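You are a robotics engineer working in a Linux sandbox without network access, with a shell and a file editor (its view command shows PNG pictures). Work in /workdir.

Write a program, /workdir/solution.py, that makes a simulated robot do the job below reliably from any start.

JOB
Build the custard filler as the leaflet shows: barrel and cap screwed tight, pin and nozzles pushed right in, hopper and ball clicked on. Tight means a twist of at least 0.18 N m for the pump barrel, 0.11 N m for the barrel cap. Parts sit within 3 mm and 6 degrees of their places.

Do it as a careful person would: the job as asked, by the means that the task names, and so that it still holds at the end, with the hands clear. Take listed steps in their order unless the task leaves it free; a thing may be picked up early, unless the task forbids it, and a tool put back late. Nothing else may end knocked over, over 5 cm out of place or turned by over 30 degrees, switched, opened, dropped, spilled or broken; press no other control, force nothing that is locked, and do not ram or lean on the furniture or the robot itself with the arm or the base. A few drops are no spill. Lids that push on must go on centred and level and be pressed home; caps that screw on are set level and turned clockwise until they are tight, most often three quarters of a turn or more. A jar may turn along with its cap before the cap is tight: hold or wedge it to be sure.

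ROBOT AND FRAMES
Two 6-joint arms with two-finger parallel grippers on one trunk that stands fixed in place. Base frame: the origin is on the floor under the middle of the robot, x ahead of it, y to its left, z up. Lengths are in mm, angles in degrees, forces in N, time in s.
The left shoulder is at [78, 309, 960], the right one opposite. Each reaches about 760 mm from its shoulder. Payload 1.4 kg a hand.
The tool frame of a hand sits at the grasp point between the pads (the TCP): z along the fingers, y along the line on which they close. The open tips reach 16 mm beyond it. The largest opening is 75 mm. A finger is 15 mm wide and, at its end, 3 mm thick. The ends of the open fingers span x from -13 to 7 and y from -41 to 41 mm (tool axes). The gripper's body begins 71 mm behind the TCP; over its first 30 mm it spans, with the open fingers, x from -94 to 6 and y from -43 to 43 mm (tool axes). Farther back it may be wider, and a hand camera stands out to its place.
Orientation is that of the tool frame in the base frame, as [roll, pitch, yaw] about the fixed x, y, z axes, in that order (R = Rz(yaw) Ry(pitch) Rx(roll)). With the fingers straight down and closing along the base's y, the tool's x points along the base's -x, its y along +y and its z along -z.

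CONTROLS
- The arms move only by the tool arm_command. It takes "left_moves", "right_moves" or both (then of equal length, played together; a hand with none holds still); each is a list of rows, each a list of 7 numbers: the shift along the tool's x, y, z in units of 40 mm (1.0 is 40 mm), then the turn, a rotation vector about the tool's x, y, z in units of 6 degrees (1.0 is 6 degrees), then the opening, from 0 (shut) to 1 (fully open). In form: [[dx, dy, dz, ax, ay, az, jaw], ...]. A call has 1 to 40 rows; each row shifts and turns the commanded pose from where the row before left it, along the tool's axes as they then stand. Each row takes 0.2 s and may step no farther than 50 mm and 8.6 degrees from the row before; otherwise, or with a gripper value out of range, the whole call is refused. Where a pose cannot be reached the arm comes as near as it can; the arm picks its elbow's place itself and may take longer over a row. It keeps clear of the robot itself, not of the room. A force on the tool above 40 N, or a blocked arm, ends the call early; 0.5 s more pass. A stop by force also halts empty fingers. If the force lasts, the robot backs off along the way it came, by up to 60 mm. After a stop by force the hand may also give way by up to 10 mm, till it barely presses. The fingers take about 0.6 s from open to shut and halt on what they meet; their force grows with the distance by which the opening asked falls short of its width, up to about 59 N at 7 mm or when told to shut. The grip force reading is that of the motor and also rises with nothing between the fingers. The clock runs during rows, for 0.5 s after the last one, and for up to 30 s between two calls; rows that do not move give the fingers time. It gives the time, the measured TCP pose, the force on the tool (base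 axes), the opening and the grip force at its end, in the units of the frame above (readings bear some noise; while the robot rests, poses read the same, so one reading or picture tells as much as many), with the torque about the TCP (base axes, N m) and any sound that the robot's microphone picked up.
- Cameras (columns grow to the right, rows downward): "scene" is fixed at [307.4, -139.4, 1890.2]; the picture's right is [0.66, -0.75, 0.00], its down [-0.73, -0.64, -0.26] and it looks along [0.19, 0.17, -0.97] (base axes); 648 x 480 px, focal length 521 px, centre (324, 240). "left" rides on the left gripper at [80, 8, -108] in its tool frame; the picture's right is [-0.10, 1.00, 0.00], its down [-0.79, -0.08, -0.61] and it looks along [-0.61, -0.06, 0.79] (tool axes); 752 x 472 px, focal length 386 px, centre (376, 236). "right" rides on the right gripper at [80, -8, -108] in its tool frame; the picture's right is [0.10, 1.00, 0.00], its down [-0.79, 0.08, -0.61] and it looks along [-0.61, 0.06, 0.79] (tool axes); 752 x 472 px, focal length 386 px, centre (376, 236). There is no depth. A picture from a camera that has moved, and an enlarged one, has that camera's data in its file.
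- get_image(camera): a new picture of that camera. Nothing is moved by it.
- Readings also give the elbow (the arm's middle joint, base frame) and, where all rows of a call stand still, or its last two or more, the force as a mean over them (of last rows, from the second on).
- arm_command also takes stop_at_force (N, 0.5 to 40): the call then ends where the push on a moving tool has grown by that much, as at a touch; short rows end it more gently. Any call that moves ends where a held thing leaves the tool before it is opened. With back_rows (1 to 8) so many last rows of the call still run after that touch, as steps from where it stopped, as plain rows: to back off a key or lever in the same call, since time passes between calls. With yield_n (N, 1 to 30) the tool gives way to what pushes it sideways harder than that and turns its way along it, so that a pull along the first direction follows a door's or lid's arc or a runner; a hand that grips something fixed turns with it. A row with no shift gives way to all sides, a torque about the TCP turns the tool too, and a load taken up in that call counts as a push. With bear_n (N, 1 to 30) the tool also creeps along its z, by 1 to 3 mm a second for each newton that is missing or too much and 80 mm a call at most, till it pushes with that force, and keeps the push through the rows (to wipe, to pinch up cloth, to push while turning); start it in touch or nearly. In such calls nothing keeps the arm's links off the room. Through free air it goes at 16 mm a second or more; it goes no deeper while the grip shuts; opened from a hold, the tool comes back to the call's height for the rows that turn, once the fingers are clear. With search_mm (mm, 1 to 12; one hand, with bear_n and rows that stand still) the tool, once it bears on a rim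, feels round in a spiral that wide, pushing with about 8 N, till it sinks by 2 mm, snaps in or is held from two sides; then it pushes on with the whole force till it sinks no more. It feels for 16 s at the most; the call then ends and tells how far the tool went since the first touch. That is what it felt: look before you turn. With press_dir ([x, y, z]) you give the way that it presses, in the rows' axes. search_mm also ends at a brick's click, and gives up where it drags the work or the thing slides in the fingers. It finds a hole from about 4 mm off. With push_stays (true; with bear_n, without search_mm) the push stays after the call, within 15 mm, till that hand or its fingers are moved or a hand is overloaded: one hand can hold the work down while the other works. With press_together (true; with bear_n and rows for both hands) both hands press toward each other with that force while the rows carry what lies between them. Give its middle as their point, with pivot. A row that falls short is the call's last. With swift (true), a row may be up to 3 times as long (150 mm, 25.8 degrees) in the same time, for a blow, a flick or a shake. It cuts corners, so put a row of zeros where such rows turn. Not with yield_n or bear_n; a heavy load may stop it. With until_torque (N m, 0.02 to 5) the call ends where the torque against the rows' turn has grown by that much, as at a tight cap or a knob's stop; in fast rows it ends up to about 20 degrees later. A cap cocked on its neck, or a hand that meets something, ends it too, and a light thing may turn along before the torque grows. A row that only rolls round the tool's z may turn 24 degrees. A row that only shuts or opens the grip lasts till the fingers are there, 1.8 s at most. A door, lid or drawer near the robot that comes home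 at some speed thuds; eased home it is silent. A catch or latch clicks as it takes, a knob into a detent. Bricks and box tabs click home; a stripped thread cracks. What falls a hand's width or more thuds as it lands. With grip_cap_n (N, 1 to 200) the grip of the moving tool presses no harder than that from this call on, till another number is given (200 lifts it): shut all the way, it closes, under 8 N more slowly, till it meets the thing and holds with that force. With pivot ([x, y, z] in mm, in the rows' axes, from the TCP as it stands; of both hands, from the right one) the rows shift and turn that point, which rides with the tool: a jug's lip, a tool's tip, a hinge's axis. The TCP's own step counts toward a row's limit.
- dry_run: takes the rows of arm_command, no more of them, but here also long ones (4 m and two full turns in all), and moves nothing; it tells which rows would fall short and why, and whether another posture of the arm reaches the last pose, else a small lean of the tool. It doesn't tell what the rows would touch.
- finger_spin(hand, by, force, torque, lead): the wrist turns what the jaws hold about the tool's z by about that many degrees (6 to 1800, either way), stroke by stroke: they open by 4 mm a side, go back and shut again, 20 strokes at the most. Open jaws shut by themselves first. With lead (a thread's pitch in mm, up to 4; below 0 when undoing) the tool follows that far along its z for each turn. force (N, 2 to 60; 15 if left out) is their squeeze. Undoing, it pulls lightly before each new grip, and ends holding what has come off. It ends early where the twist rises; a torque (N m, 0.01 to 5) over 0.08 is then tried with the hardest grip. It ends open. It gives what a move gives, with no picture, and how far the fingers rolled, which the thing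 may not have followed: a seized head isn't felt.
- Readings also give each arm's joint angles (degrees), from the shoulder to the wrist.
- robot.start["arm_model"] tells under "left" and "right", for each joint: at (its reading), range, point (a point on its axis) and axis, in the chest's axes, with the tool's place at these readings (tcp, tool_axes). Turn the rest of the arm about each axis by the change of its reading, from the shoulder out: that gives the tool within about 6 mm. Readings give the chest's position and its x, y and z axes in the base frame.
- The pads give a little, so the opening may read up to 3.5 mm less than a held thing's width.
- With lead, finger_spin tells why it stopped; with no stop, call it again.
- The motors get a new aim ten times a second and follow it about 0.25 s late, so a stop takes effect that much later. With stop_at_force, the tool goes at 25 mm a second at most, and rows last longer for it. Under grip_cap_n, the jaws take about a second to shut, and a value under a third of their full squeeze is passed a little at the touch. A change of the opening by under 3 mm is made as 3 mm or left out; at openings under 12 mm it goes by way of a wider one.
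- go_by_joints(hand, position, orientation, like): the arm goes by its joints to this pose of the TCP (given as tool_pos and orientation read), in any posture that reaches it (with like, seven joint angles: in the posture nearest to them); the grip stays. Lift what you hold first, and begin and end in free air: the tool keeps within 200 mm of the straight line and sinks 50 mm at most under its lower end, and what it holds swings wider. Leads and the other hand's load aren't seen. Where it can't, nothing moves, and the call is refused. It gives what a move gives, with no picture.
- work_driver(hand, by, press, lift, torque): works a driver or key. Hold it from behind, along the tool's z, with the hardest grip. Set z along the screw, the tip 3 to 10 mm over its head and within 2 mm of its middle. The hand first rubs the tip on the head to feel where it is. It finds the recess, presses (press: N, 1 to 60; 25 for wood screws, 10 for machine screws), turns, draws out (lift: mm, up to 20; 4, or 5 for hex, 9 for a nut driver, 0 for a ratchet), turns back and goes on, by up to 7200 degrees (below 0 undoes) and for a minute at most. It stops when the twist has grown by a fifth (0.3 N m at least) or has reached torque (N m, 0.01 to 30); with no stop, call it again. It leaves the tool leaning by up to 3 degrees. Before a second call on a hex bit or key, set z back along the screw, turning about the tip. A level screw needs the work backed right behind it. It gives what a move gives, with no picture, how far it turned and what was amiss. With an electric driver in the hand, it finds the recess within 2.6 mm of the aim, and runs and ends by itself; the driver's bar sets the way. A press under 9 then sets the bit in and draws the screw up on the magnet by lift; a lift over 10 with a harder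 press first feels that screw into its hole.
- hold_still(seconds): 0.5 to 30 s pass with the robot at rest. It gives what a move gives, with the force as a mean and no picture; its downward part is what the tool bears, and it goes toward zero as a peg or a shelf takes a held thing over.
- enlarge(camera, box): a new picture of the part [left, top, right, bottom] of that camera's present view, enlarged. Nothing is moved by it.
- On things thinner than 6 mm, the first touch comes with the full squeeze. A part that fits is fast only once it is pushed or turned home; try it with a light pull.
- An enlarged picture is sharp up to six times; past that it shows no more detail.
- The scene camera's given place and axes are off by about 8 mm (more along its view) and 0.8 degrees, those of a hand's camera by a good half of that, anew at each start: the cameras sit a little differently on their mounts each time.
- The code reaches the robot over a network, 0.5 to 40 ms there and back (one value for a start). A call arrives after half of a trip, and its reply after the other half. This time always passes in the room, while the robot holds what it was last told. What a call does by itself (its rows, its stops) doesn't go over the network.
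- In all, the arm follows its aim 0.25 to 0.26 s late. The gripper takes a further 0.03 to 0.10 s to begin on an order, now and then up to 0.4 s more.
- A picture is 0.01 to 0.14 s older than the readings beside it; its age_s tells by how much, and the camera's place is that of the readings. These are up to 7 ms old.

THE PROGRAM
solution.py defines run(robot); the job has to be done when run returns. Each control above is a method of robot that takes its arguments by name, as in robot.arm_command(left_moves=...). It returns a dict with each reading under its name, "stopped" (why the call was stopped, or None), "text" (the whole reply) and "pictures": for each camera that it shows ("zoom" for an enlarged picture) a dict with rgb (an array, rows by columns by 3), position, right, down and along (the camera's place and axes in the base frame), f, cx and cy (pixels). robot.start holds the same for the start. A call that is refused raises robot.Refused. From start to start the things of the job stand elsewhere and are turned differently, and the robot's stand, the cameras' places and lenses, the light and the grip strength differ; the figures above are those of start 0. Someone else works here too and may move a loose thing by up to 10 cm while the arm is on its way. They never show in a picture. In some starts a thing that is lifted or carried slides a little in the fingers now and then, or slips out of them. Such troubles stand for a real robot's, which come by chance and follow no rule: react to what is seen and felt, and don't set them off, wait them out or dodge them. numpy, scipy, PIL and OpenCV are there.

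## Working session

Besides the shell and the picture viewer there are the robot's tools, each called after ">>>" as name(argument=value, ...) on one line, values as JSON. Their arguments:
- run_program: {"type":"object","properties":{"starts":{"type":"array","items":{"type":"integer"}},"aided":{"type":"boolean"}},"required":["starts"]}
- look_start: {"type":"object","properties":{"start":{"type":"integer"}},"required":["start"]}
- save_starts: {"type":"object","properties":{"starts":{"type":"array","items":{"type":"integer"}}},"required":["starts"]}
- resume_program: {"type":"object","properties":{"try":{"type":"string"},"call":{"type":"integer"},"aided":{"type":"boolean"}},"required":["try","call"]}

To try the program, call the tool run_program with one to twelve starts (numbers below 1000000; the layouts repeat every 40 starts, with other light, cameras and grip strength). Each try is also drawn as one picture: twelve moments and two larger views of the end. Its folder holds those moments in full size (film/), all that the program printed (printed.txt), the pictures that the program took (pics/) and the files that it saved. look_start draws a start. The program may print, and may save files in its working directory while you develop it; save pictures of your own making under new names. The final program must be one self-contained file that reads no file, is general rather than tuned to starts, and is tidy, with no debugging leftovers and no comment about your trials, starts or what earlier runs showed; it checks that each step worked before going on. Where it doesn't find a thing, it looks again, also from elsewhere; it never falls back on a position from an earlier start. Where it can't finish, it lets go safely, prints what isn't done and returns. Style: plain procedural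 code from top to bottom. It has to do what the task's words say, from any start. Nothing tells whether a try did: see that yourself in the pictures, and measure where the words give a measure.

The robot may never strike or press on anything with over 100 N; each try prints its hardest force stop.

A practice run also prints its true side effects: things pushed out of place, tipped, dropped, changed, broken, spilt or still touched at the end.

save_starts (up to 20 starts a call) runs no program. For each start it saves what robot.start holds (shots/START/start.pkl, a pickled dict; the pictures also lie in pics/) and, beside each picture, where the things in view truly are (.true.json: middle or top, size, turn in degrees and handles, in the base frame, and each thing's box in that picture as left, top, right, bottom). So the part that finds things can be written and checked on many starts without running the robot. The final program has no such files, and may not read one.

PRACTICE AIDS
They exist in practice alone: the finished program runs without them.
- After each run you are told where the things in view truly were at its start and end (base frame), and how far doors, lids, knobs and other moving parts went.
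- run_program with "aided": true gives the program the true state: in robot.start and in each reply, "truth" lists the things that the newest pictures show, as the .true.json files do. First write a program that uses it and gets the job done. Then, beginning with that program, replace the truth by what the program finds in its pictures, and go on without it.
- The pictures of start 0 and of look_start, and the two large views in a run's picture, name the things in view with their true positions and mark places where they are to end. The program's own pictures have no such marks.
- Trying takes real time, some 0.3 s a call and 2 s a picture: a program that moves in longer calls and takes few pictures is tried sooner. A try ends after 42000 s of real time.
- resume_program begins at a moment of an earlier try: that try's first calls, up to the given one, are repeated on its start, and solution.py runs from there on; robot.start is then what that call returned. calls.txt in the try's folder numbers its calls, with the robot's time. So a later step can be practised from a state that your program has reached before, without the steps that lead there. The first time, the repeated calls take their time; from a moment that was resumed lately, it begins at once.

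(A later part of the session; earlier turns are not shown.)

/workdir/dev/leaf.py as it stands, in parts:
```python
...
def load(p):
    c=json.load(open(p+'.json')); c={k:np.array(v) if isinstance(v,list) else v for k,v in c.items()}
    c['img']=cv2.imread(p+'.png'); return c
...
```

View /workdir/view/m.png

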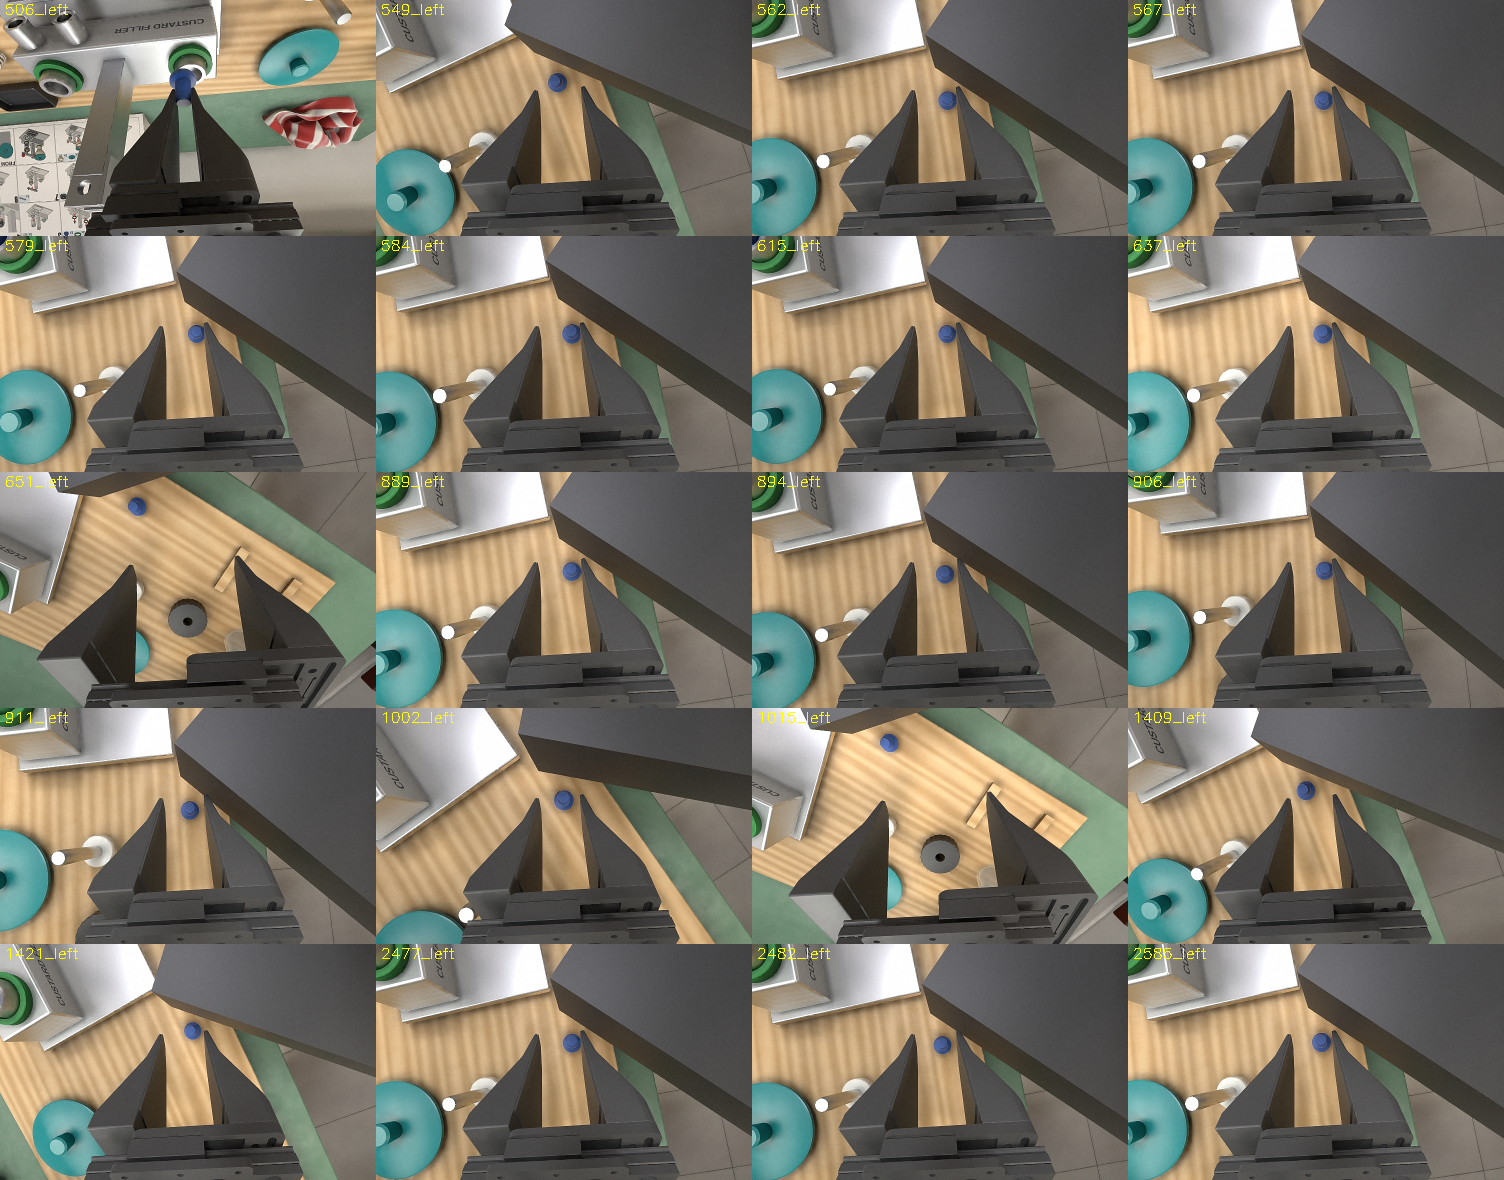

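```bash
cd /workdir; python3 - <<'E'
import json,glob
d='runs/102_start230/pics/'
for n in [436,442,452,462,468,473,492,496,544,549,562,567,579,584,597,602,615,620,632,637,889,894,906,911,995,1002,1404,1409,1421,1426,2477,2482]:
    f=glob.glob(d+'%03d_left.json'%n)
    if f:
        j=json.load(open(f[0])); print(n,[round(x) for x in j['position']],[round(x,2) for x in j['along']])
E
sed -n 500,560p runs/102_start230/calls.txt | tr '\n' ';'; echo; sed -n 515,760p solution.py
```

```text
436 [261, 328, 959] [0.88, 0.12, -0.46]
442 [306, 350, 923] [0.9, 0.07, -0.44]
452 [300, 335, 905] [0.85, 0.13, -0.5]
462 [211, 326, 1056] [0.74, 0.1, -0.66]
468 [164, 455, 973] [-0.09, 0.06, -0.99]
473 [160, 452, 948] [-0.06, 0.07, -1.0]
492 [344, 312, 901] [0.23, -0.82, -0.52]
496 [345, 307, 873] [0.22, -0.82, -0.53]
544 [132, 455, 976] [0.04, 0.05, -1.0]
549 [130, 451, 976] [0.03, 0.07, -1.0]
562 [144, 469, 979] [0.05, -0.06, -1.0]
567 [144, 469, 979] [0.05, -0.06, -1.0]
579 [143, 471, 987] [0.05, -0.05, -1.0]
584 [141, 469, 970] [0.06, -0.05, -1.0]
597 [141, 471, 989] [0.06, -0.05, -1.0]
602 [141, 469, 980] [0.05, -0.08, -1.0]
615 [142, 472, 988] [0.05, -0.06, -1.0]
620 [142, 469, 988] [0.04, -0.09, -1.0]
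632 [143, 470, 984] [0.05, -0.05, -1.0]
637 [141, 469, 974] [0.06, -0.05, -1.0]
889 [144, 469, 979] [0.05, -0.06, -1.0]
894 [145, 469, 981] [0.04, -0.07, -1.0]
906 [144, 471, 984] [0.04, -0.05, -1.0]
911 [144, 470, 980] [0.03, -0.09, -1.0]
995 [150, 471, 983] [0.02, -0.08, -1.0]
1002 [151, 472, 966] [-0.0, -0.06, -1.0]
1404 [129, 454, 978] [0.04, 0.06, -1.0]
1409 [127, 449, 979] [0.03, 0.07, -1.0]
1421 [137, 447, 997] [0.06, 0.09, -0.99]
1426 [137, 454, 983] [0.06, 0.05, -1.0]
2477 [145, 469, 979] [0.04, -0.05, -1.0]
2482 [147, 469, 985] [0.02, -0.07, -1.0]
500 723.8 s go_by_joints;501 724.8 s arm_command;502 726.3 s arm_command;503 727.4 s hold_still;504 727.4 s get_image;505 730.2 s arm_command;506 731.0 s arm_command;507 732.5 s arm_command;508 734.5 s arm_command;509 736.4 s arm_command;510 737.7 s arm_command;511 739.9 s arm_command;512 751.3 s arm_command;513 752.0 s go_by_joints;514 758.5 s arm_command;515 759.5 s hold_still;516 759.5 s get_image;517 760.3 s go_by_joints;518 761.1 s arm_command;519 761.8 s arm_command;520 762.9 s hold_still;521 762.9 s get_image;522 765.1 s arm_command;523 765.8 s arm_command;524 767.0 s arm_command;525 768.9 s arm_command;526 770.5 s arm_command;527 771.4 s arm_command;528 772.2 s arm_command;529 783.0 s arm_command;530 783.8 s go_by_joints;531 785.4 s arm_command;532 786.4 s hold_still;533 786.4 s get_image;534 787.2 s go_by_joints;535 788.2 s arm_command;536 788.9 s arm_command;537 790.0 s hold_still;538 790.0 s get_image;539 791.8 s arm_command;540 792.6 s arm_command;541 793.5 s arm_command;542 795.4 s arm_command;543 797.4 s arm_command;544 798.3 s arm_command;545 799.1 s arm_command;546 810.1 s arm_command;547 810.9 s go_by_joints;548 812.4 s arm_command;549 813.5 s hold_still;550 813.5 s get_image;551 814.3 s go_by_joints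;552 815.2 s arm_command;553 816.2 s arm_command;554 817.2 s hold_still;555 817.2 s get_image;556 819.3 s arm_command;557 820.0 s arm_command;558 821.1 s arm_command;559 823.5 s arm_command;560 824.4 s arm_command;

def joint_axes(hand):
    return [-SIDE[hand] * Z, Y, Y, Y, SIDE[hand] * Z, -SIDE[hand] * X]


def joints_for(hand, tool):
    """The joint angles for a pose of the tool. Out of reach, the elbow comes out a little past its limit."""
    side = SIDE[hand]
    x, y, z, position = np.moveaxis(tool[..., :3, :], -1, 0)
    wrist = position - 166.3 * z - 44 * x - [60, 300 * side, 960]
    heading = np.arctan2(wrist[..., 1], wrist[..., 0])
    ahead = np.stack([np.cos(heading), np.sin(heading), 0 * heading], -1)
    pitch = np.arctan2((z * ahead).sum(-1), z[..., 2]) % (2 * np.pi)
    yaw = np.arcsin(np.cross(ahead, z)[..., 2].clip(-1, 1))
    out, up = length(wrist[..., :2]) - 20 - 74 * np.sin(pitch), wrist[..., 2] - 74 * np.cos(pitch)
    elbow = np.arccos(((out ** 2 + up ** 2 - 264 ** 2 - FOREARM ** 2) / (2 * 264 * FOREARM)).clip(-1, 0.977))
    shoulder = np.arctan2(out, up) - np.arctan2(FOREARM * np.sin(elbow), 264 + FOREARM * np.cos(elbow))
    top = np.sin(pitch)[..., None] * Z - np.cos(pitch)[..., None] * ahead
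    roll = np.arctan2((top * y).sum(-1), -(top * x).sum(-1))
    angles = [-side * heading, shoulder, elbow, pitch - shoulder - elbow, side * yaw, -side * roll]
    return np.degrees(np.stack(angles, -1)) + [0, 0, CROOK, -CROOK, 90, 0]


def room_in_joints(joints):
    """How far the joints are from their limits."""
    return np.minimum(joints - LOWEST, HIGHEST - joints).min(-1)


def tool_of(hand):
    return links(hand, arms[hand]['joints'] + arms[hand]['offsets'])[-1]


def hand_shape(gap):
    return [PALM] + [solid for side in (1, -1) for solid in placed(FINGERS[side], shift([0, side * gap / 2, 0]))]


def arm_balls(frames):
    """The middles and radii of balls that cover the forearm, the wrist and the hand without its fingers."""
    balls = [(2, (245 * k / 6, 0, 60 * k / 6, 42)) for k in range(7)] + [(3, (35, 0, 50, 40)), (3, (74, 0, 62, 40))]
    balls += [(6, ball) for ball in HAND_BALLS]
    middles = np.stack([frames[k][..., :3, :] @ [*ball[:3], 1] for k, ball in balls], -2)
    return middles, np.array([ball[3] for _, ball in balls])


def arm_shape(hand, joints, gap, margin=0):
    """The shape of a forearm and its hand."""
    frames = links(hand, joints)
    balls = [placed([sphere(radius + margin, radius + margin)], shift(middle - (radius + margin) * Z))[0]
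             for middle, radius in zip(*arm_balls(frames))]
    return balls + placed(hand_shape(gap), frames[6])


def things(without=()):
    """The shape of the body and of all parts that stand about or are fitted."""
    poses = {**world['loose'], **{name: world['body'] @ seat for name, seat in world['fitted'].items()}}
    shape = [] if 'body' in without else placed(BODY, world['body'])
    return shape + [solid for name, at in poses.items() if name not in without
                    for solid in placed(kind(name)['shape'], at)]


def clearance(hand, joints, gap, shape, load=np.zeros((0, 3)), touch=False):
    """For each posture: how far the arm, and a load (points in the tool's frame), keep from a shape and the room.

    Fingertips that are to touch something only count when they go into it.
    """
    frames = links(hand, joints)
    fingers = FINGER_POINTS + [0, gap / 2, 0]
    local, (middles, radii) = np.vstack([fingers, fingers * [1, -1, 1], load]), arm_balls(frames)
    points = np.hstack([middles, local @ frames[6][:, :3, :3].transpose(0, 2, 1) + frames[6][:, None, :3, 3]])
    other_arm = arms[OTHER[hand]]['stays'] or [box(-100, 300, *np.sort(-SIDE[hand] * np.array([220, 460])), 915, 1350)]
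    on_board = carried(inverse(world['board']), points)
    leaflet = np.maximum(180 + 0.3 * on_board[..., 2] - on_board[..., 1], on_board[..., 2] - 300)
    gaps = np.minimum.reduce([distance(shape + world['unseen'] + STAND, points, 80), on_board[..., 2], leaflet,
                              distance(other_arm, points, 100) - 20])
    tips = np.r_[0 * radii, local[:, 2] >= 0] * touch
    return (gaps + tips * (18 + 3 * gaps) - np.r_[radii, np.zeros(len(local))]).min(1)


# ---------------------------------------------------------------- moving
# The joints are springs with friction. Each move therefore aims a little past its goal, by the lag that the joint
# last showed in that direction, and a push is made by aiming as far past the contact as the force takes.

def note(reply):
    """Takes in the readings of a reply."""
    world['snaps'] += 'snap' in str(reply.get('heard'))
    for hand, arm in arms.items():
        rotation = Rotation.from_euler('xyz', reply[hand + '_orientation'], degrees=True).as_matrix()
        angles = np.delete(reply[hand + '_joint angles'], 2)
        # The pose reading is finer than the angle readings, except where the elbow is almost straight.
        errors = untwist(inverse(links(hand, angles + np.eye(7, 6))[-1]) @ pose(rotation, reply[hand + '_tool_pos']))
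        errors *= [0.4, 0.4, 0.4, 1, 1, 1]
        slopes = errors[6] - errors[:6]
        arm['read'] = angles + np.linalg.solve(slopes @ slopes.T + np.eye(6), slopes @ errors[6])
        arm['joints'] = np.clip(arm.get('joints', arm['read']), arm['read'] - BACKLASH, arm['read'] + BACKLASH)
        arm['gap'] = reply[hand + '_finger_gap']
        arm['force'] = np.array(reply.get(hand + '_mean force') or reply[hand + '_force'])
        arm['torque'] = np.array(reply[hand + '_ft_torque'])
    return reply


def set_aim(hand, joints):
    """Goes to a posture close by with the absolute command, after which the arm's aim is known exactly."""
    tool = links(hand, joints)[-1]
    angles = Rotation.from_matrix(tool[:3, :3]).as_euler('xyz', degrees=True)
    note(controls.go_by_joints(hand=hand, position=tool[:3, 3].tolist(), orientation=angles.tolist()))
    arms[hand].update(aim=np.array(joints), aim_known=True, rested=False)


def on_aim(hand):
    """In free air: whether the arm follows its aim as it should."""
    return arms[hand]['aim_known'] and np.abs(arms[hand]['aim'] - arms[hand]['read']).max() < 2.5


def play(hand, aims, **options):
    """Runs through the aims (joint angles), a row for each. Gives the last reply."""
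    arm, path = arms[hand], [arms[hand]['aim']]
    arm['rested'] = False
    for aim in np.clip(aims, LOWEST - 5 * np.eye(6)[2], HIGHEST):
        step = untwist(inverse(links(hand, path[-1])[-1]) @ links(hand, aim)[-1])
        path.extend(np.linspace(path[-1], aim, int(max(length(step[:3]) / 44, length(step[3:]) / 7.8)) + 2)[1:])
    tools = links(hand, path)[-1]
    rows = np.c_[untwist(inverse(tools[:-1]) @ tools[1:]) / [40, 40, 40, 6, 6, 6], [arm['jaw'] / 75] * (len(path) - 1)]
    for first in range(0, len(rows), 40):
        reply = note(controls.arm_command(**{hand + '_moves': rows[first:first + 40].tolist()}, **options))
        if reply['stopped']:
            for either in arms.values():  # a stop drops the aims of both arms
                either.update(aim=either['read'], aim_known=False)
            return reply
        arm['aim_known'] &= 'out of reach' not in reply['text']
    arm['aim'] = path[-1]
    return reply


def resting(hand):
    """The aim that leaves each joint where it is, in the middle of what its friction holds."""
    return arms[hand]['read'] + (arms[hand]['lag'][0] - arms[hand]['lag'][1]) / 2


def come_to_rest(hand):
    """Gives the arm time to stop swinging."""
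    for _ in range(6):
        before = tool_of(hand)
        note(controls.hold_still(seconds=0.5))
        if length((tool_of(hand) - before)[:3, 3]) < 1:
            break
    arms[hand]['rested'] = True


def relax(hand):
    """Takes any push off."""
    arm = arms[hand]
    play(hand, np.linspace(arm['aim'], resting(hand), 8 if np.abs(arm['aim'] - arm['read']).max() > 5 else 2)[1:])


def open_jaw(hand, opening):
    if arms[hand]['held']:
        relax(hand)
    arms[hand].update(jaw=min(opening, 75), held=None)
    play(hand, [arms[hand]['aim']])


def shut_jaw(hand, force):
    play(hand, [resting(hand)])
    arms[hand]['jaw'] = 0
    play(hand, [arms[hand]['aim']], grip_cap_n=force)


def follow(hand, path, learn=False):
    """Moves along true postures, leading each joint by its lag. In free air it can learn the lags on the way.

    Most of a change in the lag comes from the arm's weight, which helps a joint one way and hinders it the other.
    """
    arm = arms[hand]
    path = np.vstack([arm['joints'], path - arm['offsets']])
    steps, moving = np.diff(path, axis=0), np.abs(path - path[0]).max(0) > 0.12
    ways = np.where(np.abs(steps) > 0.01, np.sign(steps), np.sign(path[-1] - path[0]))
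    aims = path[1:] + ways * (np.where(ways > 0, *arm['lag']) + BACKLASH)
    reply = play(hand, np.where(moving, [*aims, aims[-1]], resting(hand)))
    if learn and on_aim(hand):
        way = ways[-1] * moving * (np.maximum(np.abs(path[-1] - path[0]), ways[-1] * (arm['joints'] - path[0])) > 0.6)
        change = np.clip((arm['aim'] - arm['read']) * way, -1.5, 2.5) - np.where(way > 0, *arm['lag'])
        arm['lag'] += (0.125 * np.abs(way) + 0.525 * np.array([way, -way])) * change
    return reply


def glide(hand, goal, speed=60, learn=False):
    """Moves the tool in a straight line."""
    start = tool_of(hand)
    step = untwist(inverse(start) @ goal)
    count = int(max(length(step[:3]), 4 * length(step[3:])) / (0.2 * speed)) + 1
    follow(hand, joints_for(hand, np.array([start @ twist(step * k / count) for k in range(1, count + 1)])), learn)


def settle(hand, goal, way=-Z):
    """Comes to rest at a pose after a short run-up in every joint, ready to go on along way."""
    arm = arms[hand]
    if not on_aim(hand):
        set_aim(hand, arm['read'])
    joints = joints_for(hand, goal)
    run_up = joints - joints_for(hand, shift(-12 * way) @ goal)
    run_up = np.where(run_up < -0.02, -1, 1) * np.maximum(np.abs(run_up), [0.45, 0.8, 0.8, 0.8, 0.8, 0.8])
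    for _ in range(3):
        follow(hand, np.linspace(arm['joints'] + arm['offsets'], joints - run_up, 3)[1:], learn=True)
        if ((joints - arm['joints'] - arm['offsets']) / run_up)[1:4].min() > 0.4:
            break
    glide(hand, goal, 35, learn=True)


def descend(hand, goal, up=Z):
    """Comes down to a pose. On the last bit the joints already bear on their friction, and follow one to one."""
    arm = arms[hand]
    glide(hand, shift(5 * up) @ goal, 40)
    play(hand, [arm['aim'] + joints_for(hand, goal) - arm['joints'] - arm['offsets']] * 2)


def levers(hand, point):
    """How far a point of the hand moves for a degree of each joint, and about which axes it turns."""
    frames = links(hand, arms[hand]['joints'] + arms[hand]['offsets'])
    axes = np.array([frame[:3, :3] @ axis for frame, axis in zip(frames, joint_axes(hand))])
    return np.radians(np.cross(axes, point - np.array(frames[:6])[:, :3, 3])), axes


def trim(hand, point, target):
    """Sets the wrist so that the shoulder alone will bring a point of the tool down onto a target.

    Joints at rest stay stuck, which makes this finer than a move of the whole arm.
    """
    arm, extra = arms[hand], np.zeros(6)
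    for count in range(7):
        here = carried(tool_of(hand), point)
        moves, needed = levers(hand, here)[0], np.zeros(6)
        needed[[1, 3, 4]] = np.linalg.solve(moves[[1, 3, 4]].T, target - here)
        misses = length(moves[:, :2]) * np.abs(needed) * [0, 0, 0, 1, 1, 0]
        if misses.max() < 0.5 + 0.1 * count:
            return
        if count == 0:
            ways = np.where(needed < 0, -1, 1)
            lags = np.where(ways > 0, *arm['lag']) + BACKLASH
        extra += 0.5 * needed * (count > 0) * (misses > 0.45)
        goal = arm['joints'] + needed + extra
        aims = [goal - ways * (lags + 0.8)] * 2 + [goal + ways * lags] * 2
        play(hand, np.where(misses > 0.45, aims, resting(hand)))


def push(hand, tool, point, forces, **options):
    """Aims at a pose of the tool, and past it by what it takes to push at a point with each force in turn."""
```

```bash
cd /workdir; sed -n 1,27p solution.py; sed -n 480,514p solution.py; sed -n 1225,1420p solution.py
```

```text
"""Builds the custard filler of the leaflet.

The hand cameras find each part by laying a model's edges on the picture. The same fit, with the part in the
fingers and its seat in one view, steers it in, and afterwards tells whether it is home.

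Lengths are in mm, angles in degrees, forces in N and torques in N m. Poses are 4 x 4 matrices. The body's frame
has its origin on the board under the post, x toward the pump, y away from the nozzles and z up.
"""
import heapq
import itertools

import cv2
import numpy as np
from scipy.optimize import least_squares
from scipy.spatial import ConvexHull
from scipy.spatial.transform import Rotation


class Trouble(Exception):
    """Something did not go as planned."""


# ---------------------------------------------------------------- poses

X, Y, Z = np.eye(3)


HOME = np.array([-20, -8, 100, 80, 90, 0.0])
STAND = [box(-90, 155, -436, 436, 793, 865), box(-90, 190, -420, 420, 825, 895),
         tube(30, 0, 895, 1900, shift([-20, 0, 0])), *[tube(55, 0, 895, 1050, shift([60, y, 0])) for y in (-300, 300)]]

KNUCKLE = [(7.9, 0, -13), (7.9, 6.4, -13), (-29.5, 0, -12), (-29.5, 3, -13)]
HEEL = [(8.7, 0, -56), (8.7, 24, -56), (-39, 0, -27), (-39, 24, -56)]
FINGER = [KNUCKLE + [(7.2, 0, 15.5), (7.2, 2.2, 14.2), (-4.7, 0, 16.5), (-4, 2.2, 15.5)],
          KNUCKLE + HEEL + [(8.7, 18, -42.6)], HEEL + [(-94, 0, -43), (-94, 0, -56), (-94, 24, -56)]]
FINGERS = {side: [hull(np.array(piece) * [1, side, 1]) for piece in FINGER] for side in (1, -1)}
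PALM = box(-95, 9, -62, 62, -101, -55)
FINGER_POINTS = np.unique(np.vstack([outline(FINGERS[1][:1], Z, 8)[0], outline(FINGERS[1][1:], Z, 22)[0],
                                     *FINGER]).round(), axis=0)
HAND_BALLS = np.array([(x, y, -83, 14) for x in range(-82, 0, 19) for y in (-31, -10, 10, 31)]
                      + [(-44, 0, -120, 44), (-44, 0, -166, 44)]
                      + [(85, 0, -114, 26), (55, 0, -128, 16), (25, 0, -138, 16)])
FINGER_EDGES = [[(7.22, 2.11, 14.13), (7.88, 6.34, -12.82), (8.67, 17.89, -42.58)],
                [(-4.7, -0.11, 16.44), (-16.85, -0.15, 2.89), (-28.4, 0.45, -11.04), (-38.96, 0.57, -26.72)],
                [(7.22, 2.11, 14.13), (6.76, 0, 15.3), (-4.7, -0.11, 16.44)]]

# What the program knows. world: the poses of the body and the board, of the loose parts, and (in the body's frame)
# of the fitted ones. arms: each arm's aim, readings and calibration, and what it holds.
controls = None
world = {}
arms = {}


def links(hand, joints):
    """The frames that the six joints carry, and last the tool's; the joints' axes are in joint_axes."""
    joints = np.asarray(joints, float) - [0, 0, 90, 0, 90, 0]
    origins = [(60, 300 * SIDE[hand], 960), (20, 0, 0), (0, 0, 264), (245, 0, 60), (74, 0, 0), (0, 0, 0)]
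    frames = [np.eye(4)]
    for k, (origin, axis) in enumerate(zip(origins, joint_axes(hand))):
        frames.append(frames[-1] @ shift(origin) @ turn(axis, joints[..., k]))
    return frames[1:] + [frames[-1] @ shift([166.3, 0, -44]) @ turn(Y, 90)]

               collar=([(0, 0, 7)], 45), cone=([(0, 0, 18)], 30), pin=([(0, -7, 0)], 0), nozzle=([(0, -8, 0)], 0),
               piston=([(0, 0, 50)], 30), spring=([(0, 0, 18)], 33), barrel=([(0, 0, 52)], 20))


def grasp_at(pinch, heading, tilt, upright):
    """The tool's pose for a pinch. The more the fingers are tilted, the deeper they take an upright part."""
    tool = pointing(heading, tilt) @ shift(-FINGERTIP - upright * np.clip((tilt - 10) / 5, 0, 6) * X)
    return shift(pinch - Z * carried(tool, FINGER[0])[:, 2].min()) @ tool


for key, part in KIT.items():
    part.update(headings=(90,), steepest=54, lean=0, bite=4, play=3.5, step=1.2, mate=None, fit='loose', tight=0)
    part.update(HANDLING[key], way=Y if part['axis'] is Y else -Z)
    tilts = range(-22 if part['axis'] is Y else -2, part['steepest'] + 1, 4)
    ways = list(itertools.product(part['pinches'], part['headings'], tilts))
    part['grasps'] = np.array([grasp_at(*way, part['axis'] is not Y) for way in ways])
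    part['slant'] = np.array([abs(tilt - 20) / 150 for _, _, tilt in ways])
    # Steep fingers lie along the hopper's round rim as a chord. They only serve to fetch it from far off.
    part['steep'] = np.array([max(0, tilt - 34) * (key == 'hopper') for _, _, tilt in ways])
    part['grasps'] = shift(np.outer(part['steep'], [0, 0.6, 0.25])) @ part['grasps']
    if part['axis'] is Y:
        part['turns'] = turn(Y, np.arange(-60, 61, 5))
    else:
        part['turns'] = turn(Z, np.arange(0, 360, 6 if part['axis'] is Z else 180 if key == 'tray' else 360))
    if key in ('spring', 'collar', 'barrel'):  # both ends are alike
        flip = shift((part['edges'][:, 2].min() + part['edges'][:, 2].max()) * Z) @ turn(X, 180)
        part['turns'] = np.vstack([part['turns'], part['turns'] @ flip])
    if key in RESCUES:
        pads, most = RESCUES[key]
        tilts = range(-40, 41, 10) if key == 'hopper' else range(-130, 131, 10)
        ways = list(itertools.product(pads, (90,) if part['axis'] is Z else (90, 270), tilts))
        part['rescues'] = np.array([shift(pad) @ pointing(*way) @ shift([-1, 0, -11]) for pad, *way in ways])
        leans = turn(part['rescues'][:, :3, 1] * np.array([[np.clip(tilt - np.clip(tilt, -10, 30), -most, most)]
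                                                           for _, _, tilt in ways]))
        part['leans'] = np.array([inverse(part['foot']) @ grounded(part, lean) for lean in leans])
    if key == 'handle':  # if its peg is out of reach, it is fetched by its bar
        bars = [shift(x * X) @ pointing(*way) @ shift([-1, 0, -11])
                for x, *way in itertools.product((0, 55), (0, 180), range(12, 53, 10))]
        part['rescues'] = np.vstack([part['rescues'], bars])
        part['leans'] = np.vstack([part['leans'], [np.eye(4)] * len(bars)])


def ease(hand, tools, gap, shape):
    """How well the arm can pass through each row of tool poses: above 0 if it can, and about 1 if with ease."""
    joints = joints_for(hand, tools)
    room = np.minimum((room_in_joints(joints) - 2) / 18, (joints[..., 2] - 22) / 45).min(-1)  # a bent elbow is steadier
    free, possible = np.full(room.shape, -1.0), (room > 0) & (tools[..., 0, 2, 2] < -0.25)
    if possible.any():
        gaps = clearance(hand, joints[possible].reshape(-1, 6), gap, shape, touch=True)
        free[possible] = (gaps.reshape(possible.sum(), -1).min(1) - 2) / 12
    return np.minimum(room, free).clip(None, 1) + 0.03 * (room + free).clip(None, 5) * (np.minimum(room, free) > 0)


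def pump_side():
    return max(SIDE, key=lambda hand: SIDE[hand] * world['body'][1, 0])


def pushing_hand():
    """The hand that pushes the pin and the nozzles in: the one on the pump's side, unless that is too far off."""
    hand = pump_side()
    return hand if length(world['board'][:2, 3] - [60, 300 * SIDE[hand]]) < 720 else OTHER[hand]


def plate_spots(name):
    """Where the free hand may hold the body down while a part is pushed in.

    Only a hold on the plate's front keeps the pin's high push from tipping the body. From the pump's side there is no
    room for a hold beside the nozzles, whose low push the body's weight then has to bear.
    """
    if pushing_hand() != pump_side():
        return [(116, -121, 12)] * (name == 'pin')
    return PLATE_SPOTS[:4] + [(60, -115, 12)] if name == 'pin' else PLATE_SPOTS


def touches(spots):
    """The poses, in the body's frame, in which the free hand's shut fingers bear on some spots, and their eases."""
    tools = np.array([shift(spot) @ pointing(*way) @ shift(-FINGER_CORNER)
                      for spot, *way in itertools.product(spots, range(-60, 241, 10), (0, 15, 30, 38, 45, 50))])
    helper = OTHER[pushing_hand()]
    eases, overhead = (ease(helper, shift(np.outer(heights, Z)) @ world['body'] @ tools[:, None], 0, things())
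                       for heights in ([0, 30], [70, 110]))
    return tools, np.where(eases > 0, eases * (0.8 + 0.2 * overhead.clip(-1, 1)), -9)


def helper_aside(name):
    """The shape of the free hand's arm when it holds the plate's corner, with a margin, and the ease of that hold."""
    if not plate_spots(name):
        return [], 1
    helper, (holds, eases) = OTHER[pushing_hand()], touches(plate_spots(name)[:1])
    best = np.argmax(2 * eases.clip(None, 0.7) + holds[:, 0, 2])
    return arm_shape(helper, joints_for(helper, world['body'] @ holds[best]), 0, 20), eases[best]


def in_field(hand, tools, points):
    """For each pose of the tool: how far points of the body lie inside the field of the hand's camera (1 at most)."""
    local = inverse(tools @ arms[hand]['mount']) @ world['body'] @ np.c_[points, np.ones(len(points))].T
    return 1 - (np.abs(local[..., :2, :]) / (local[..., 2:3, :].clip(1) * [[0.97], [0.61]])).max(-2)


def open_side(name, at):
    """The side from which the fingers come to a loose part: from above, or through the hopper's mouth."""
    return at[:3, 2] if name == 'hopper' else Z


def reach(name, at, seated=False, grasps=None):
    """For each hand and grasp: the ease of holding a part at a pose, and that pose with the part turned for it."""
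    part = kind(name)
    steps = (np.outer([part['drop'], part['entry'] + 10], -at[:3, :3] @ part['way']) if seated
             else np.outer([0, 45], open_side(name, at)))
    poses, shape = at @ part['turns'], things([name])
    tools = shift(steps) @ (poses @ (part['grasps'] if grasps is None else grasps)[:, None])[:, :, None]
    most = np.inf
    if seated and part['fit'] == 'push':  # one hand pushes, and leaves the other room to hold the body
        helper, room = helper_aside(name)
        shape, most = shape + helper, [[[1.5 * room if hand == pushing_hand() else -1]] for hand in SIDE]
    elif seated and name in ('ball', 'hopper', 'lid'):  # from so high up, the camera easily looks past the body
        shares = np.array([in_field(hand, tools[:, :, 1], BODY_INSIDE) > 0 for hand in SIDE]).mean(-1)
        most = 3.5 * shares - 0.27 if name == 'ball' else 4.5 * shares + 0.25
    elif seated and name == 'handle':  # its fork lies far to one side of the fingers
        most = [12 * in_field(hand, tools[:, :, 1], [SEATS[name]])[..., 0] for hand in SIDE]
    eases = np.array([ease(hand, tools, min(75, part['width'] + (8 if seated else 18)), shape) for hand in SIDE])
    eases = np.minimum(eases, most)
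    if seated:
        eases[:, part['steep'] > 0] = -1
    level = 1 - np.abs(tools[:, :, 0, 2, 1]) * (0.4 if seated else 0.8)
    eases = np.where(eases > 0, eases * level, -1)
    return eases.max(-1), poses[eases.argmax(-1)]


def best_grasp(name, source, target):
    """Of two reaches: the least ease, the hand, the tool's pose in the part's frame, and the part's two poses."""
    part, least = kind(name), np.minimum(source[0], target[0])
    worth = np.where(least > 0, least + 0.2 * (source[0] + target[0]) - part['slant'] - part['steep'] / 15, -9)
    k = np.unravel_index(worth.argmax(), worth.shape)
    return least[k], list(SIDE)[k[0]], part['grasps'][k[1]], source[1][k], target[1][k]


def free_places(name, lies=(), yaws=(-20, 0, 20)):
    """Poses on the board where a part could be set down, upright or lying in one of the given ways."""
    part = kind(name)
    taken, cradles = (placed(shape, inverse(world['board'])) for shape in (things([name]), world['cradles']))

    def room(poses):
        skins = np.array([carried(at, part['skin']) for at in poses])
        return np.min([distance(taken, skins) - 15, distance(cradles, skins) - 28,
                       -distance([BOARD], skins * [1, 1, 0] - 50 * Z)], (0, 2))

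    spots = np.mgrid[-440:460:20, -160:130:20, 0:1].reshape(3, -1).T
    spots = spots[peaks(spots, room(shift(spots) @ part['foot']), 60, 20)]
    poses = np.array([shift(spot) @ turn(Z, yaw) @ lie for spot in spots for lie in (part['foot'], *lies)
                      for yaw in ((0,) if part['axis'] is Z and lie[2, 2] > 0.9 else yaws)]).reshape(-1, 4, 4)
    return world['board'] @ poses[room(poses) > -5] if len(poses) else poses


def plan_rescue(name, target):
    """For a part that lies awkwardly: the first of up to three moves after which a grasp takes it to its seat."""
    part = kind(name)
    source = reach(name, world['loose'][name], grasps=part['rescues'])
    fallen = [lie for lie in part['lies'] if lie[2, 2] < 0.9]
    for places in (free_places(name), free_places(name, fallen, range(0, 360, 30))):
        upright = places[:, 2, 2] > 0.9
        leans = np.where(upright[:, None, None, None], part['leans'], np.eye(4))
        takes = np.array([reach(name, place, grasps=part['rescues'])[0] for place in places])
        leaves = [reach(name, place, grasps=lean @ part['rescues']) for place, lean in zip(places, leans)]
        eases = np.array([leave[0] for leave in leaves]) * (1 - 0.5 * length(leans[:, None, :, :2, 2]))
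        onward = np.array([best_grasp(name, reach(name, place), target)[0] if good else -1
                           for place, good in zip(places, upright)])
        for _ in range(3):
            worth = np.minimum(np.minimum(source[0], eases), onward[:, None, None]) + 0.02 * (source[0] + eases)
            place, *k = np.unravel_index(worth.argmax(), worth.shape)
            if worth.max() > 0.12:
                return (list(SIDE)[k[0]], part['rescues'][k[1]], source[1][k[0], k[1]], inverse(leans[place, k[1]]),
                        leaves[place][1][k[0], k[1]])
            onward = np.minimum(np.minimum(takes[:, None], eases).max((2, 3)), onward).max(1)
    return None


def plan(name, goal):
    """Chooses how to take a part to its seat or, where no one grasp does that well, to a free place on the way.

    Gives the hand, the grasp, the part's pose for it, a change of the part's frame that makes it fit where it is to go,
    and the free place or None. Gives None if the part is out of reach.
    """
    source, target = reach(name, world['loose'][name]), reach(name, goal, True)
    least, *choice, end = best_grasp(name, source, target)
    best = 3 * least, *choice, inverse(end) @ goal, None
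    for place in free_places(name) if least < 0.25 and source[0].max() > 0 else ():
        between = reach(name, place)
        first, *choice, end = best_grasp(name, source, between)
        second = best_grasp(name, between, target)[0]
        worth = min(first, second) + 0.2 * second - length(place[:3, 3] - world['loose'][name][:3, 3]) / 2000
        if min(first, second) > 0 and worth > best[0]:
            best = worth, *choice, np.eye(4), end
    return best[1:] if best[0] > 0 else plan_rescue(name, target) if 'rescues' in kind(name) else None
```

```bash
cd /workdir; python3 - <<'E'
import json,numpy as np
d='runs/102_start230/pics/'
def cam(n):
    j=json.load(open(d+'%03d_left.json'%n)); T=np.eye(4); T[:3,:3]=np.array([j['right'],j['down'],j['along']]).T; T[:3,3]=j['position']; return T
M=np.eye(4); M[:3,:3]=np.array([[-0.10,1.0,0],[-0.79,-0.08,-0.61],[-0.61,-0.06,0.79]]).T; M[:3,3]=[80,8,-108]
u,s,v=np.linalg.svd(M[:3,:3]); M[:3,:3]=u@v
tools=[]
for n in (544,562):
    T=cam(n)@np.linalg.inv(M); u,s,v=np.linalg.svd(T[:3,:3]); T[:3,:3]=u@v; tools.append(T.round(5).tolist()); print(T.round(2))
open('solution.py','w').write('''import numpy as np
from scipy.spatial.transform import Rotation
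TOOLS=%r
def run(robot):
    for T in np.array(TOOLS):
        p=T[:3,3]+[0,0,60]
        try:
            r=robot.go_by_joints(hand='left',position=p.tolist(),orientation=Rotation.from_matrix(T[:3,:3]).as_euler('xyz',degrees=True).tolist())
            print(r['left_tool_pos'],r['left_joint angles'])
            step=list(T[:3,:3].T@[0,0,-10]/40)+[0,0,0,0.4]
            print(robot.dry_run(left_moves=[step]*12)['text'][:900])
            for k in range(4):
                r=robot.arm_command(left_moves=[step]*2,stop_at_force=15)
                print(k,r['left_tool_pos'],r['left_force'],r['stopped'],r['text'][:260].replace('\\n',' | '))
            robot.arm_command(left_moves=[[-x for x in step[:6]]+[0.4]]*8)
        except robot.Refused as e:
            print('refused',e)
'''%tools)
E
```

```text
[[ 4.4000e-01 -8.4000e-01  3.2000e-01  1.3834e+02]
 [-6.8000e-01 -5.4000e-01 -4.9000e-01  4.5993e+02]
 [ 5.9000e-01 -0.0000e+00 -8.1000e-01  8.4213e+02]
 [ 0.0000e+00  0.0000e+00  0.0000e+00  1.0000e+00]]
[[ 5.1000e-01 -7.7000e-01  3.9000e-01  1.5216e+02]
 [-5.5000e-01 -6.4000e-01 -5.4000e-01  4.5893e+02]
 [ 6.7000e-01  6.0000e-02 -7.4000e-01  8.4465e+02]
 [ 0.0000e+00  0.0000e+00  0.0000e+00  1.0000e+00]]
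```

>>> resume_program(try="102_start230", call=2)

```text
start 230: the program ran to its end; ended at 20 s after 14 calls; force stops 0; side effects: none; picture: runs/103_start230/film.png
truly, at the start (base frame, mm): filler body middle [338.0, 389.0, 855.0], turned -44.0 degrees; valve cone middle [102.0, 501.0, 764.0], turned -44.0 degrees; seal ring middle [-13.0, 613.0, 763.0], turned -44.0 degrees; valve cone middle [145.0, 459.0, 764.0], turned -44.0 degrees; seal ring middle [48.0, 553.0, 763.0], turned -44.0 degrees; return spring middle [511.0, 290.0, 767.0], turned -44.0 degrees; piston middle [186.0, 544.0, 788.0], turned -44.0 degrees; dose collar middle [561.0, 241.0, 759.0], turned -44.0 degrees; pump handle middle [699.0, 224.0, 776.0], turned -44.0 degrees; pivot pin middle [554.0, 112.0, 772.0], turned -44.0 degrees; drip catcher middle [592.0, 330.0, 761.0], turned -44.0 degrees; filling nozzle middle [448.0, 211.0, 772.0], turned -44.0 degrees; filling nozzle middle [498.0, 162.0, 772.0], turned -44.0 degrees; hopper top middle [249.0, 637.0, 767.0], turned -44.0 degrees; pump barrel middle [57.0, 670.0, 789.0], turned -44.0 degrees; barrel cap middle [122.0, 607.0, 761.0], turned -44.0 degrees
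truly, at the end (base frame, mm): filler body middle [338.0, 389.0, 855.0], turned -44.0 degrees; valve cone middle [102.0, 501.0, 764.0], turned -44.0 degrees; seal ring middle [-13.0, 613.0, 763.0], turned -44.0 degrees; valve cone middle [197.0, 497.0, 764.0], turned -39.0 degrees; seal ring middle [48.0, 553.0, 763.0], turned -44.0 degrees; return spring middle [511.0, 290.0, 767.0], turned -44.0 degrees; piston middle [186.0, 544.0, 788.0], turned -44.0 degrees; dose collar middle [561.0, 241.0, 759.0], turned -44.0 degrees; pump handle middle [699.0, 224.0, 776.0], turned -44.0 degrees; pivot pin middle [554.0, 112.0, 772.0], turned -44.0 degrees; drip catcher middle [592.0, 330.0, 761.0], turned -44.0 degrees; filling nozzle middle [448.0, 211.0, 772.0], turned -44.0 degrees; filling nozzle middle [498.0, 162.0, 772.0], turned -44.0 degrees; hopper top middle [249.0, 637.0, 767.0], turned -44.0 degrees; pump barrel middle [57.0, 670.0, 789.0], turned -44.0 degrees; barrel cap middle [122.0, 607.0, 761.0], turned -44.0 degrees
 0.3] | left_ft_torque: [-0.05, 0.02, -0.05] | left_finger_gap: 29.7 | left_grasp_force: 0.0 | left_joint angles: [-88.9, 19.5, 0.0, 121.2, 70.0, 70.8, 28.4
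1 [137.5, 460.8, 863.7] [0.2, 0.3, 0.3] None time: 6.8 | left_tool_pos: [137.5, 460.8, 863.7] | left_orientation: [-179.6, -35.7, -57.6] | left_force: [0.2, 0.3, 0.3] | left_ft_torque: [-0.02, 0.03, -0.02] | left_finger_gap: 29.7 | left_grasp_force: 0.0 | left_joint angles: [-88.9, 22.5, 0.0, 122.7, 65.5, 70.9, 28.4] | 
2 [136.8, 460.8, 844.1] [0.5, 0.1, 1.3] None time: 8.1 | left_tool_pos: [136.8, 460.8, 844.1] | left_orientation: [-179.6, -35.7, -57.5] | left_force: [0.5, 0.1, 1.3] | left_ft_torque: [-0.06, 0.01, -0.02] | left_finger_gap: 29.7 | left_grasp_force: 0.1 | left_joint angles: [-89.0, 25.7, 0.0, 123.9, 61.1, 70.9, 28.3] | 
3 [137.2, 460.7, 823.5] [-0.1, 1.0, 0.6] None time: 9.5 | left_tool_pos: [137.2, 460.7, 823.5] | left_orientation: [-179.6, -35.7, -57.5] | left_force: [-0.1, 1.0, 0.6] | left_ft_torque: [0.0, 0.04, -0.05] | left_finger_gap: 29.7 | left_grasp_force: 0.2 | left_joint angles: [-88.9, 29.2, 0.0, 124.8, 56.7, 70.9, 28.3] | l
[151.3, 458.2, 903.6] [-89.0, 20.0, 0.0, 119.7, 75.4, 66.7, 34.1]
every row is in reach
0 [151.3, 459.7, 887.5] [-0.1, -0.4, 1.1] None time: 13.8 | left_tool_pos: [151.3, 459.7, 887.5] | left_orientation: [175.7, -41.2, -47.8] | left_force: [-0.1, -0.4, 1.1] | left_ft_torque: [0.01, 0.02, -0.07] | left_finger_gap: 29.7 | left_grasp_force: 0.0 | left_joint angles: [-89.0, 22.6, 0.0, 120.6, 72.1, 66.7, 34.1]
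1 [150.8, 460.5, 867.0] [0.8, 0.1, 1.7] None time: 15.1 | left_tool_pos: [150.8, 460.5, 867.0] | left_orientation: [175.6, -41.2, -47.6] | left_force: [0.8, 0.1, 1.7] | left_ft_torque: [0.0, 0.02, 0.0] | left_finger_gap: 29.7 | left_grasp_force: 0.1 | left_joint angles: [-89.1, 25.8, 0.0, 121.7, 67.7, 66.7, 34.1] | left
2 [150.9, 459.6, 846.7] [-0.3, -0.7, 0.7] None time: 16.4 | left_tool_pos: [150.9, 459.6, 846.7] | left_orientation: [175.5, -41.3, -47.5] | left_force: [-0.3, -0.7, 0.7] | left_ft_torque: [-0.02, 0.01, -0.04] | left_finger_gap: 29.7 | left_grasp_force: 0.2 | left_joint angles: [-89.1, 29.1, 0.0, 122.9, 63.4, 66.7, 34.2
3 [150.9, 460.1, 826.7] [-0.3, 0.1, -0.3] None time: 17.8 | left_tool_pos: [150.9, 460.1, 826.7] | left_orientation: [175.6, -41.3, -47.6] | left_force: [-0.3, 0.1, -0.3] | left_ft_torque: [-0.03, -0.01, -0.06] | left_finger_gap: 29.7 | left_grasp_force: 0.1 | left_joint angles: [-89.1, 32.7, 0.0, 123.3, 59.3, 66.8, 34.
```

```bash
cd /workdir; cp dev/final_v25.py solution.py; cat runs/$(ls runs | tail -1)/printed.txt | cut -c1-1000
```

```text
[137.8, 463.0, 903.3] [-88.7, 17.0, 0.0, 119.0, 74.1, 70.9, 28.4]
left hand would fall short: row 4, 5, 6, 7, 8, 9, 10, 11, 12 (row 4: the arm would meet the robot's body; short by 10.0 mm and 0.0 degrees; another posture of the arm reaches the last pose)
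0 [137.5, 460.4, 884.2] [-0.8, -1.1, 0.3] None time: 5.4 | left_tool_pos: [137.5, 460.4, 884.2] | left_orientation: [-179.6, -35.7, -57.6] | left_force: [-0.8, -1.1, 0.3] | left_ft_torque: [-0.05, 0.02, -0.05] | left_finger_gap: 29.7 | left_grasp_force: 0.0 | left_joint angles: [-88.9, 19.5, 0.0, 121.2, 70.0, 70.8, 28.4
1 [137.5, 460.8, 863.7] [0.2, 0.3, 0.3] None time: 6.8 | left_tool_pos: [137.5, 460.8, 863.7] | left_orientation: [-179.6, -35.7, -57.6] | left_force: [0.2, 0.3, 0.3] | left_ft_torque: [-0.02, 0.03, -0.02] | left_finger_gap: 29.7 | left_grasp_force: 0.0 | left_joint angles: [-88.9, 22.5, 0.0, 122.7, 65.5, 70.9, 28.4] | 
2 [136.8, 460.8, 844.1] [0.5, 0.1, 1.3] None time: 8.1 | left_tool_pos: [136.8, 460.8, 844.1] | left_orientation: [-179.6, -35.7, -57.5] | left_force: [0.5, 0.1, 1.3] | left_ft_torque: [-0.06, 0.01, -0.02] | left_finger_gap: 29.7 | left_grasp_force: 0.1 | left_joint angles: [-89.0, 25.7, 0.0, 123.9, 61.1, 70.9, 28.3] | 
3 [137.2, 460.7, 823.5] [-0.1, 1.0, 0.6] None time: 9.5 | left_tool_pos: [137.2, 460.7, 823.5] | left_orientation: [-179.6, -35.7, -57.5] | left_force: [-0.1, 1.0, 0.6] | left_ft_torque: [0.0, 0.04, -0.05] | left_finger_gap: 29.7 | left_grasp_force: 0.2 | left_joint angles: [-88.9, 29.2, 0.0, 124.8, 56.7, 70.9, 28.3] | l
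[151.3, 458.2, 903.6] [-89.0, 20.0, 0.0, 119.7, 75.4, 66.7, 34.1]
every row is in reach
0 [151.3, 459.7, 887.5] [-0.1, -0.4, 1.1] None time: 13.8 | left_tool_pos: [151.3, 459.7, 887.5] | left_orientation: [175.7, -41.2, -47.8] | left_force: [-0.1, -0.4, 1.1] | left_ft_torque: [0.01, 0.02, -0.07] | left_finger_gap: 29.7 | left_grasp_force: 0.0 | left_joint angles: [-89.0, 22.6, 0.0, 120.6, 72.1, 66.7, 34.1]
1 [150.8, 460.5, 867.0] [0.8, 0.1, 1.7] None time: 15.1 | left_tool_pos: [150.8, 460.5, 867.0] | left_orientation: [175.6, -41.2, -47.6] | left_force: [0.8, 0.1, 1.7] | left_ft_torque: [0.0, 0.02, 0.0] | left_finger_gap: 29.7 | left_grasp_force: 0.1 | left_joint angles: [-89.1, 25.8, 0.0, 121.7, 67.7, 66.7, 34.1] | left
2 [150.9, 459.6, 846.7] [-0.3, -0.7, 0.7] None time: 16.4 | left_tool_pos: [150.9, 459.6, 846.7] | left_orientation: [175.5, -41.3, -47.5] | left_force: [-0.3, -0.7, 0.7] | left_ft_torque: [-0.02, 0.01, -0.04] | left_finger_gap: 29.7 | left_grasp_force: 0.2 | left_joint angles: [-89.1, 29.1, 0.0, 122.9, 63.4, 66.7, 34.2
3 [150.9, 460.1, 826.7] [-0.3, 0.1, -0.3] None time: 17.8 | left_tool_pos: [150.9, 460.1, 826.7] | left_orientation: [175.6, -41.3, -47.6] | left_force: [-0.3, 0.1, -0.3] | left_ft_torque: [-0.03, -0.01, -0.06] | left_finger_gap: 29.7 | left_grasp_force: 0.1 | left_joint angles: [-89.1, 32.7, 0.0, 123.3, 59.3, 66.8, 34.
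```

```bash
cd /workdir; cmp solution.py dev/final_v25.py && cmp solution.py runs/102_start204/solution.py && echo "solution.py = the file of run 102"; python3 -c "import ast;ast.parse(open('solution.py').read())"; grep -nE "open\(|pickle|truth|imwrite" solution.py; for d in runs/097_* runs/098_* runs/102_*; do echo "$d | $(tail -1 $d/calls.txt) | $(wc -l < $d/printed.txt) | $(grep -icE 'thud|slip|trouble|lost|fell' $d/printed.txt) | $(tail -1 $d/printed.txt | cut -c1-80)"; done; grep -iE 'thud|slip|trouble|lost|fell' runs/097_*/printed.txt runs/098_*/printed.txt | cut -c1-200 | head -30
```

```text
solution.py = the file of run 102
runs/097_start32 | 1321 1588.4 s arm_command | 1 | 0 | The custard filler is built.
runs/097_start33 | 1377 1681.9 s arm_command | 1 | 0 | The custard filler is built.
runs/097_start34 | 1336 1717.0 s arm_command | 1 | 0 | The custard filler is built.
runs/097_start35 | 1368 1696.2 s arm_command | 1 | 0 | The custard filler is built.
runs/098_start36 | 1299 1608.5 s arm_command | 1 | 0 | The custard filler is built.
runs/098_start37 | 1290 1653.2 s arm_command | 1 | 0 | The custard filler is built.
runs/098_start38 | 1380 1710.9 s arm_command | 1 | 0 | The custard filler is built.
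runs/098_start39 | 1401 1712.2 s arm_command | 1 | 0 | The custard filler is built.
runs/102_start204 | 1622 2022.2 s arm_command | 1 | 0 | The custard filler is built.
runs/102_start230 | 2752 4149.0 s arm_command | 2 | 0 | Not done: cone 2, barrel, spring, piston, cap, collar, handle, pin, ball, tray, 
```

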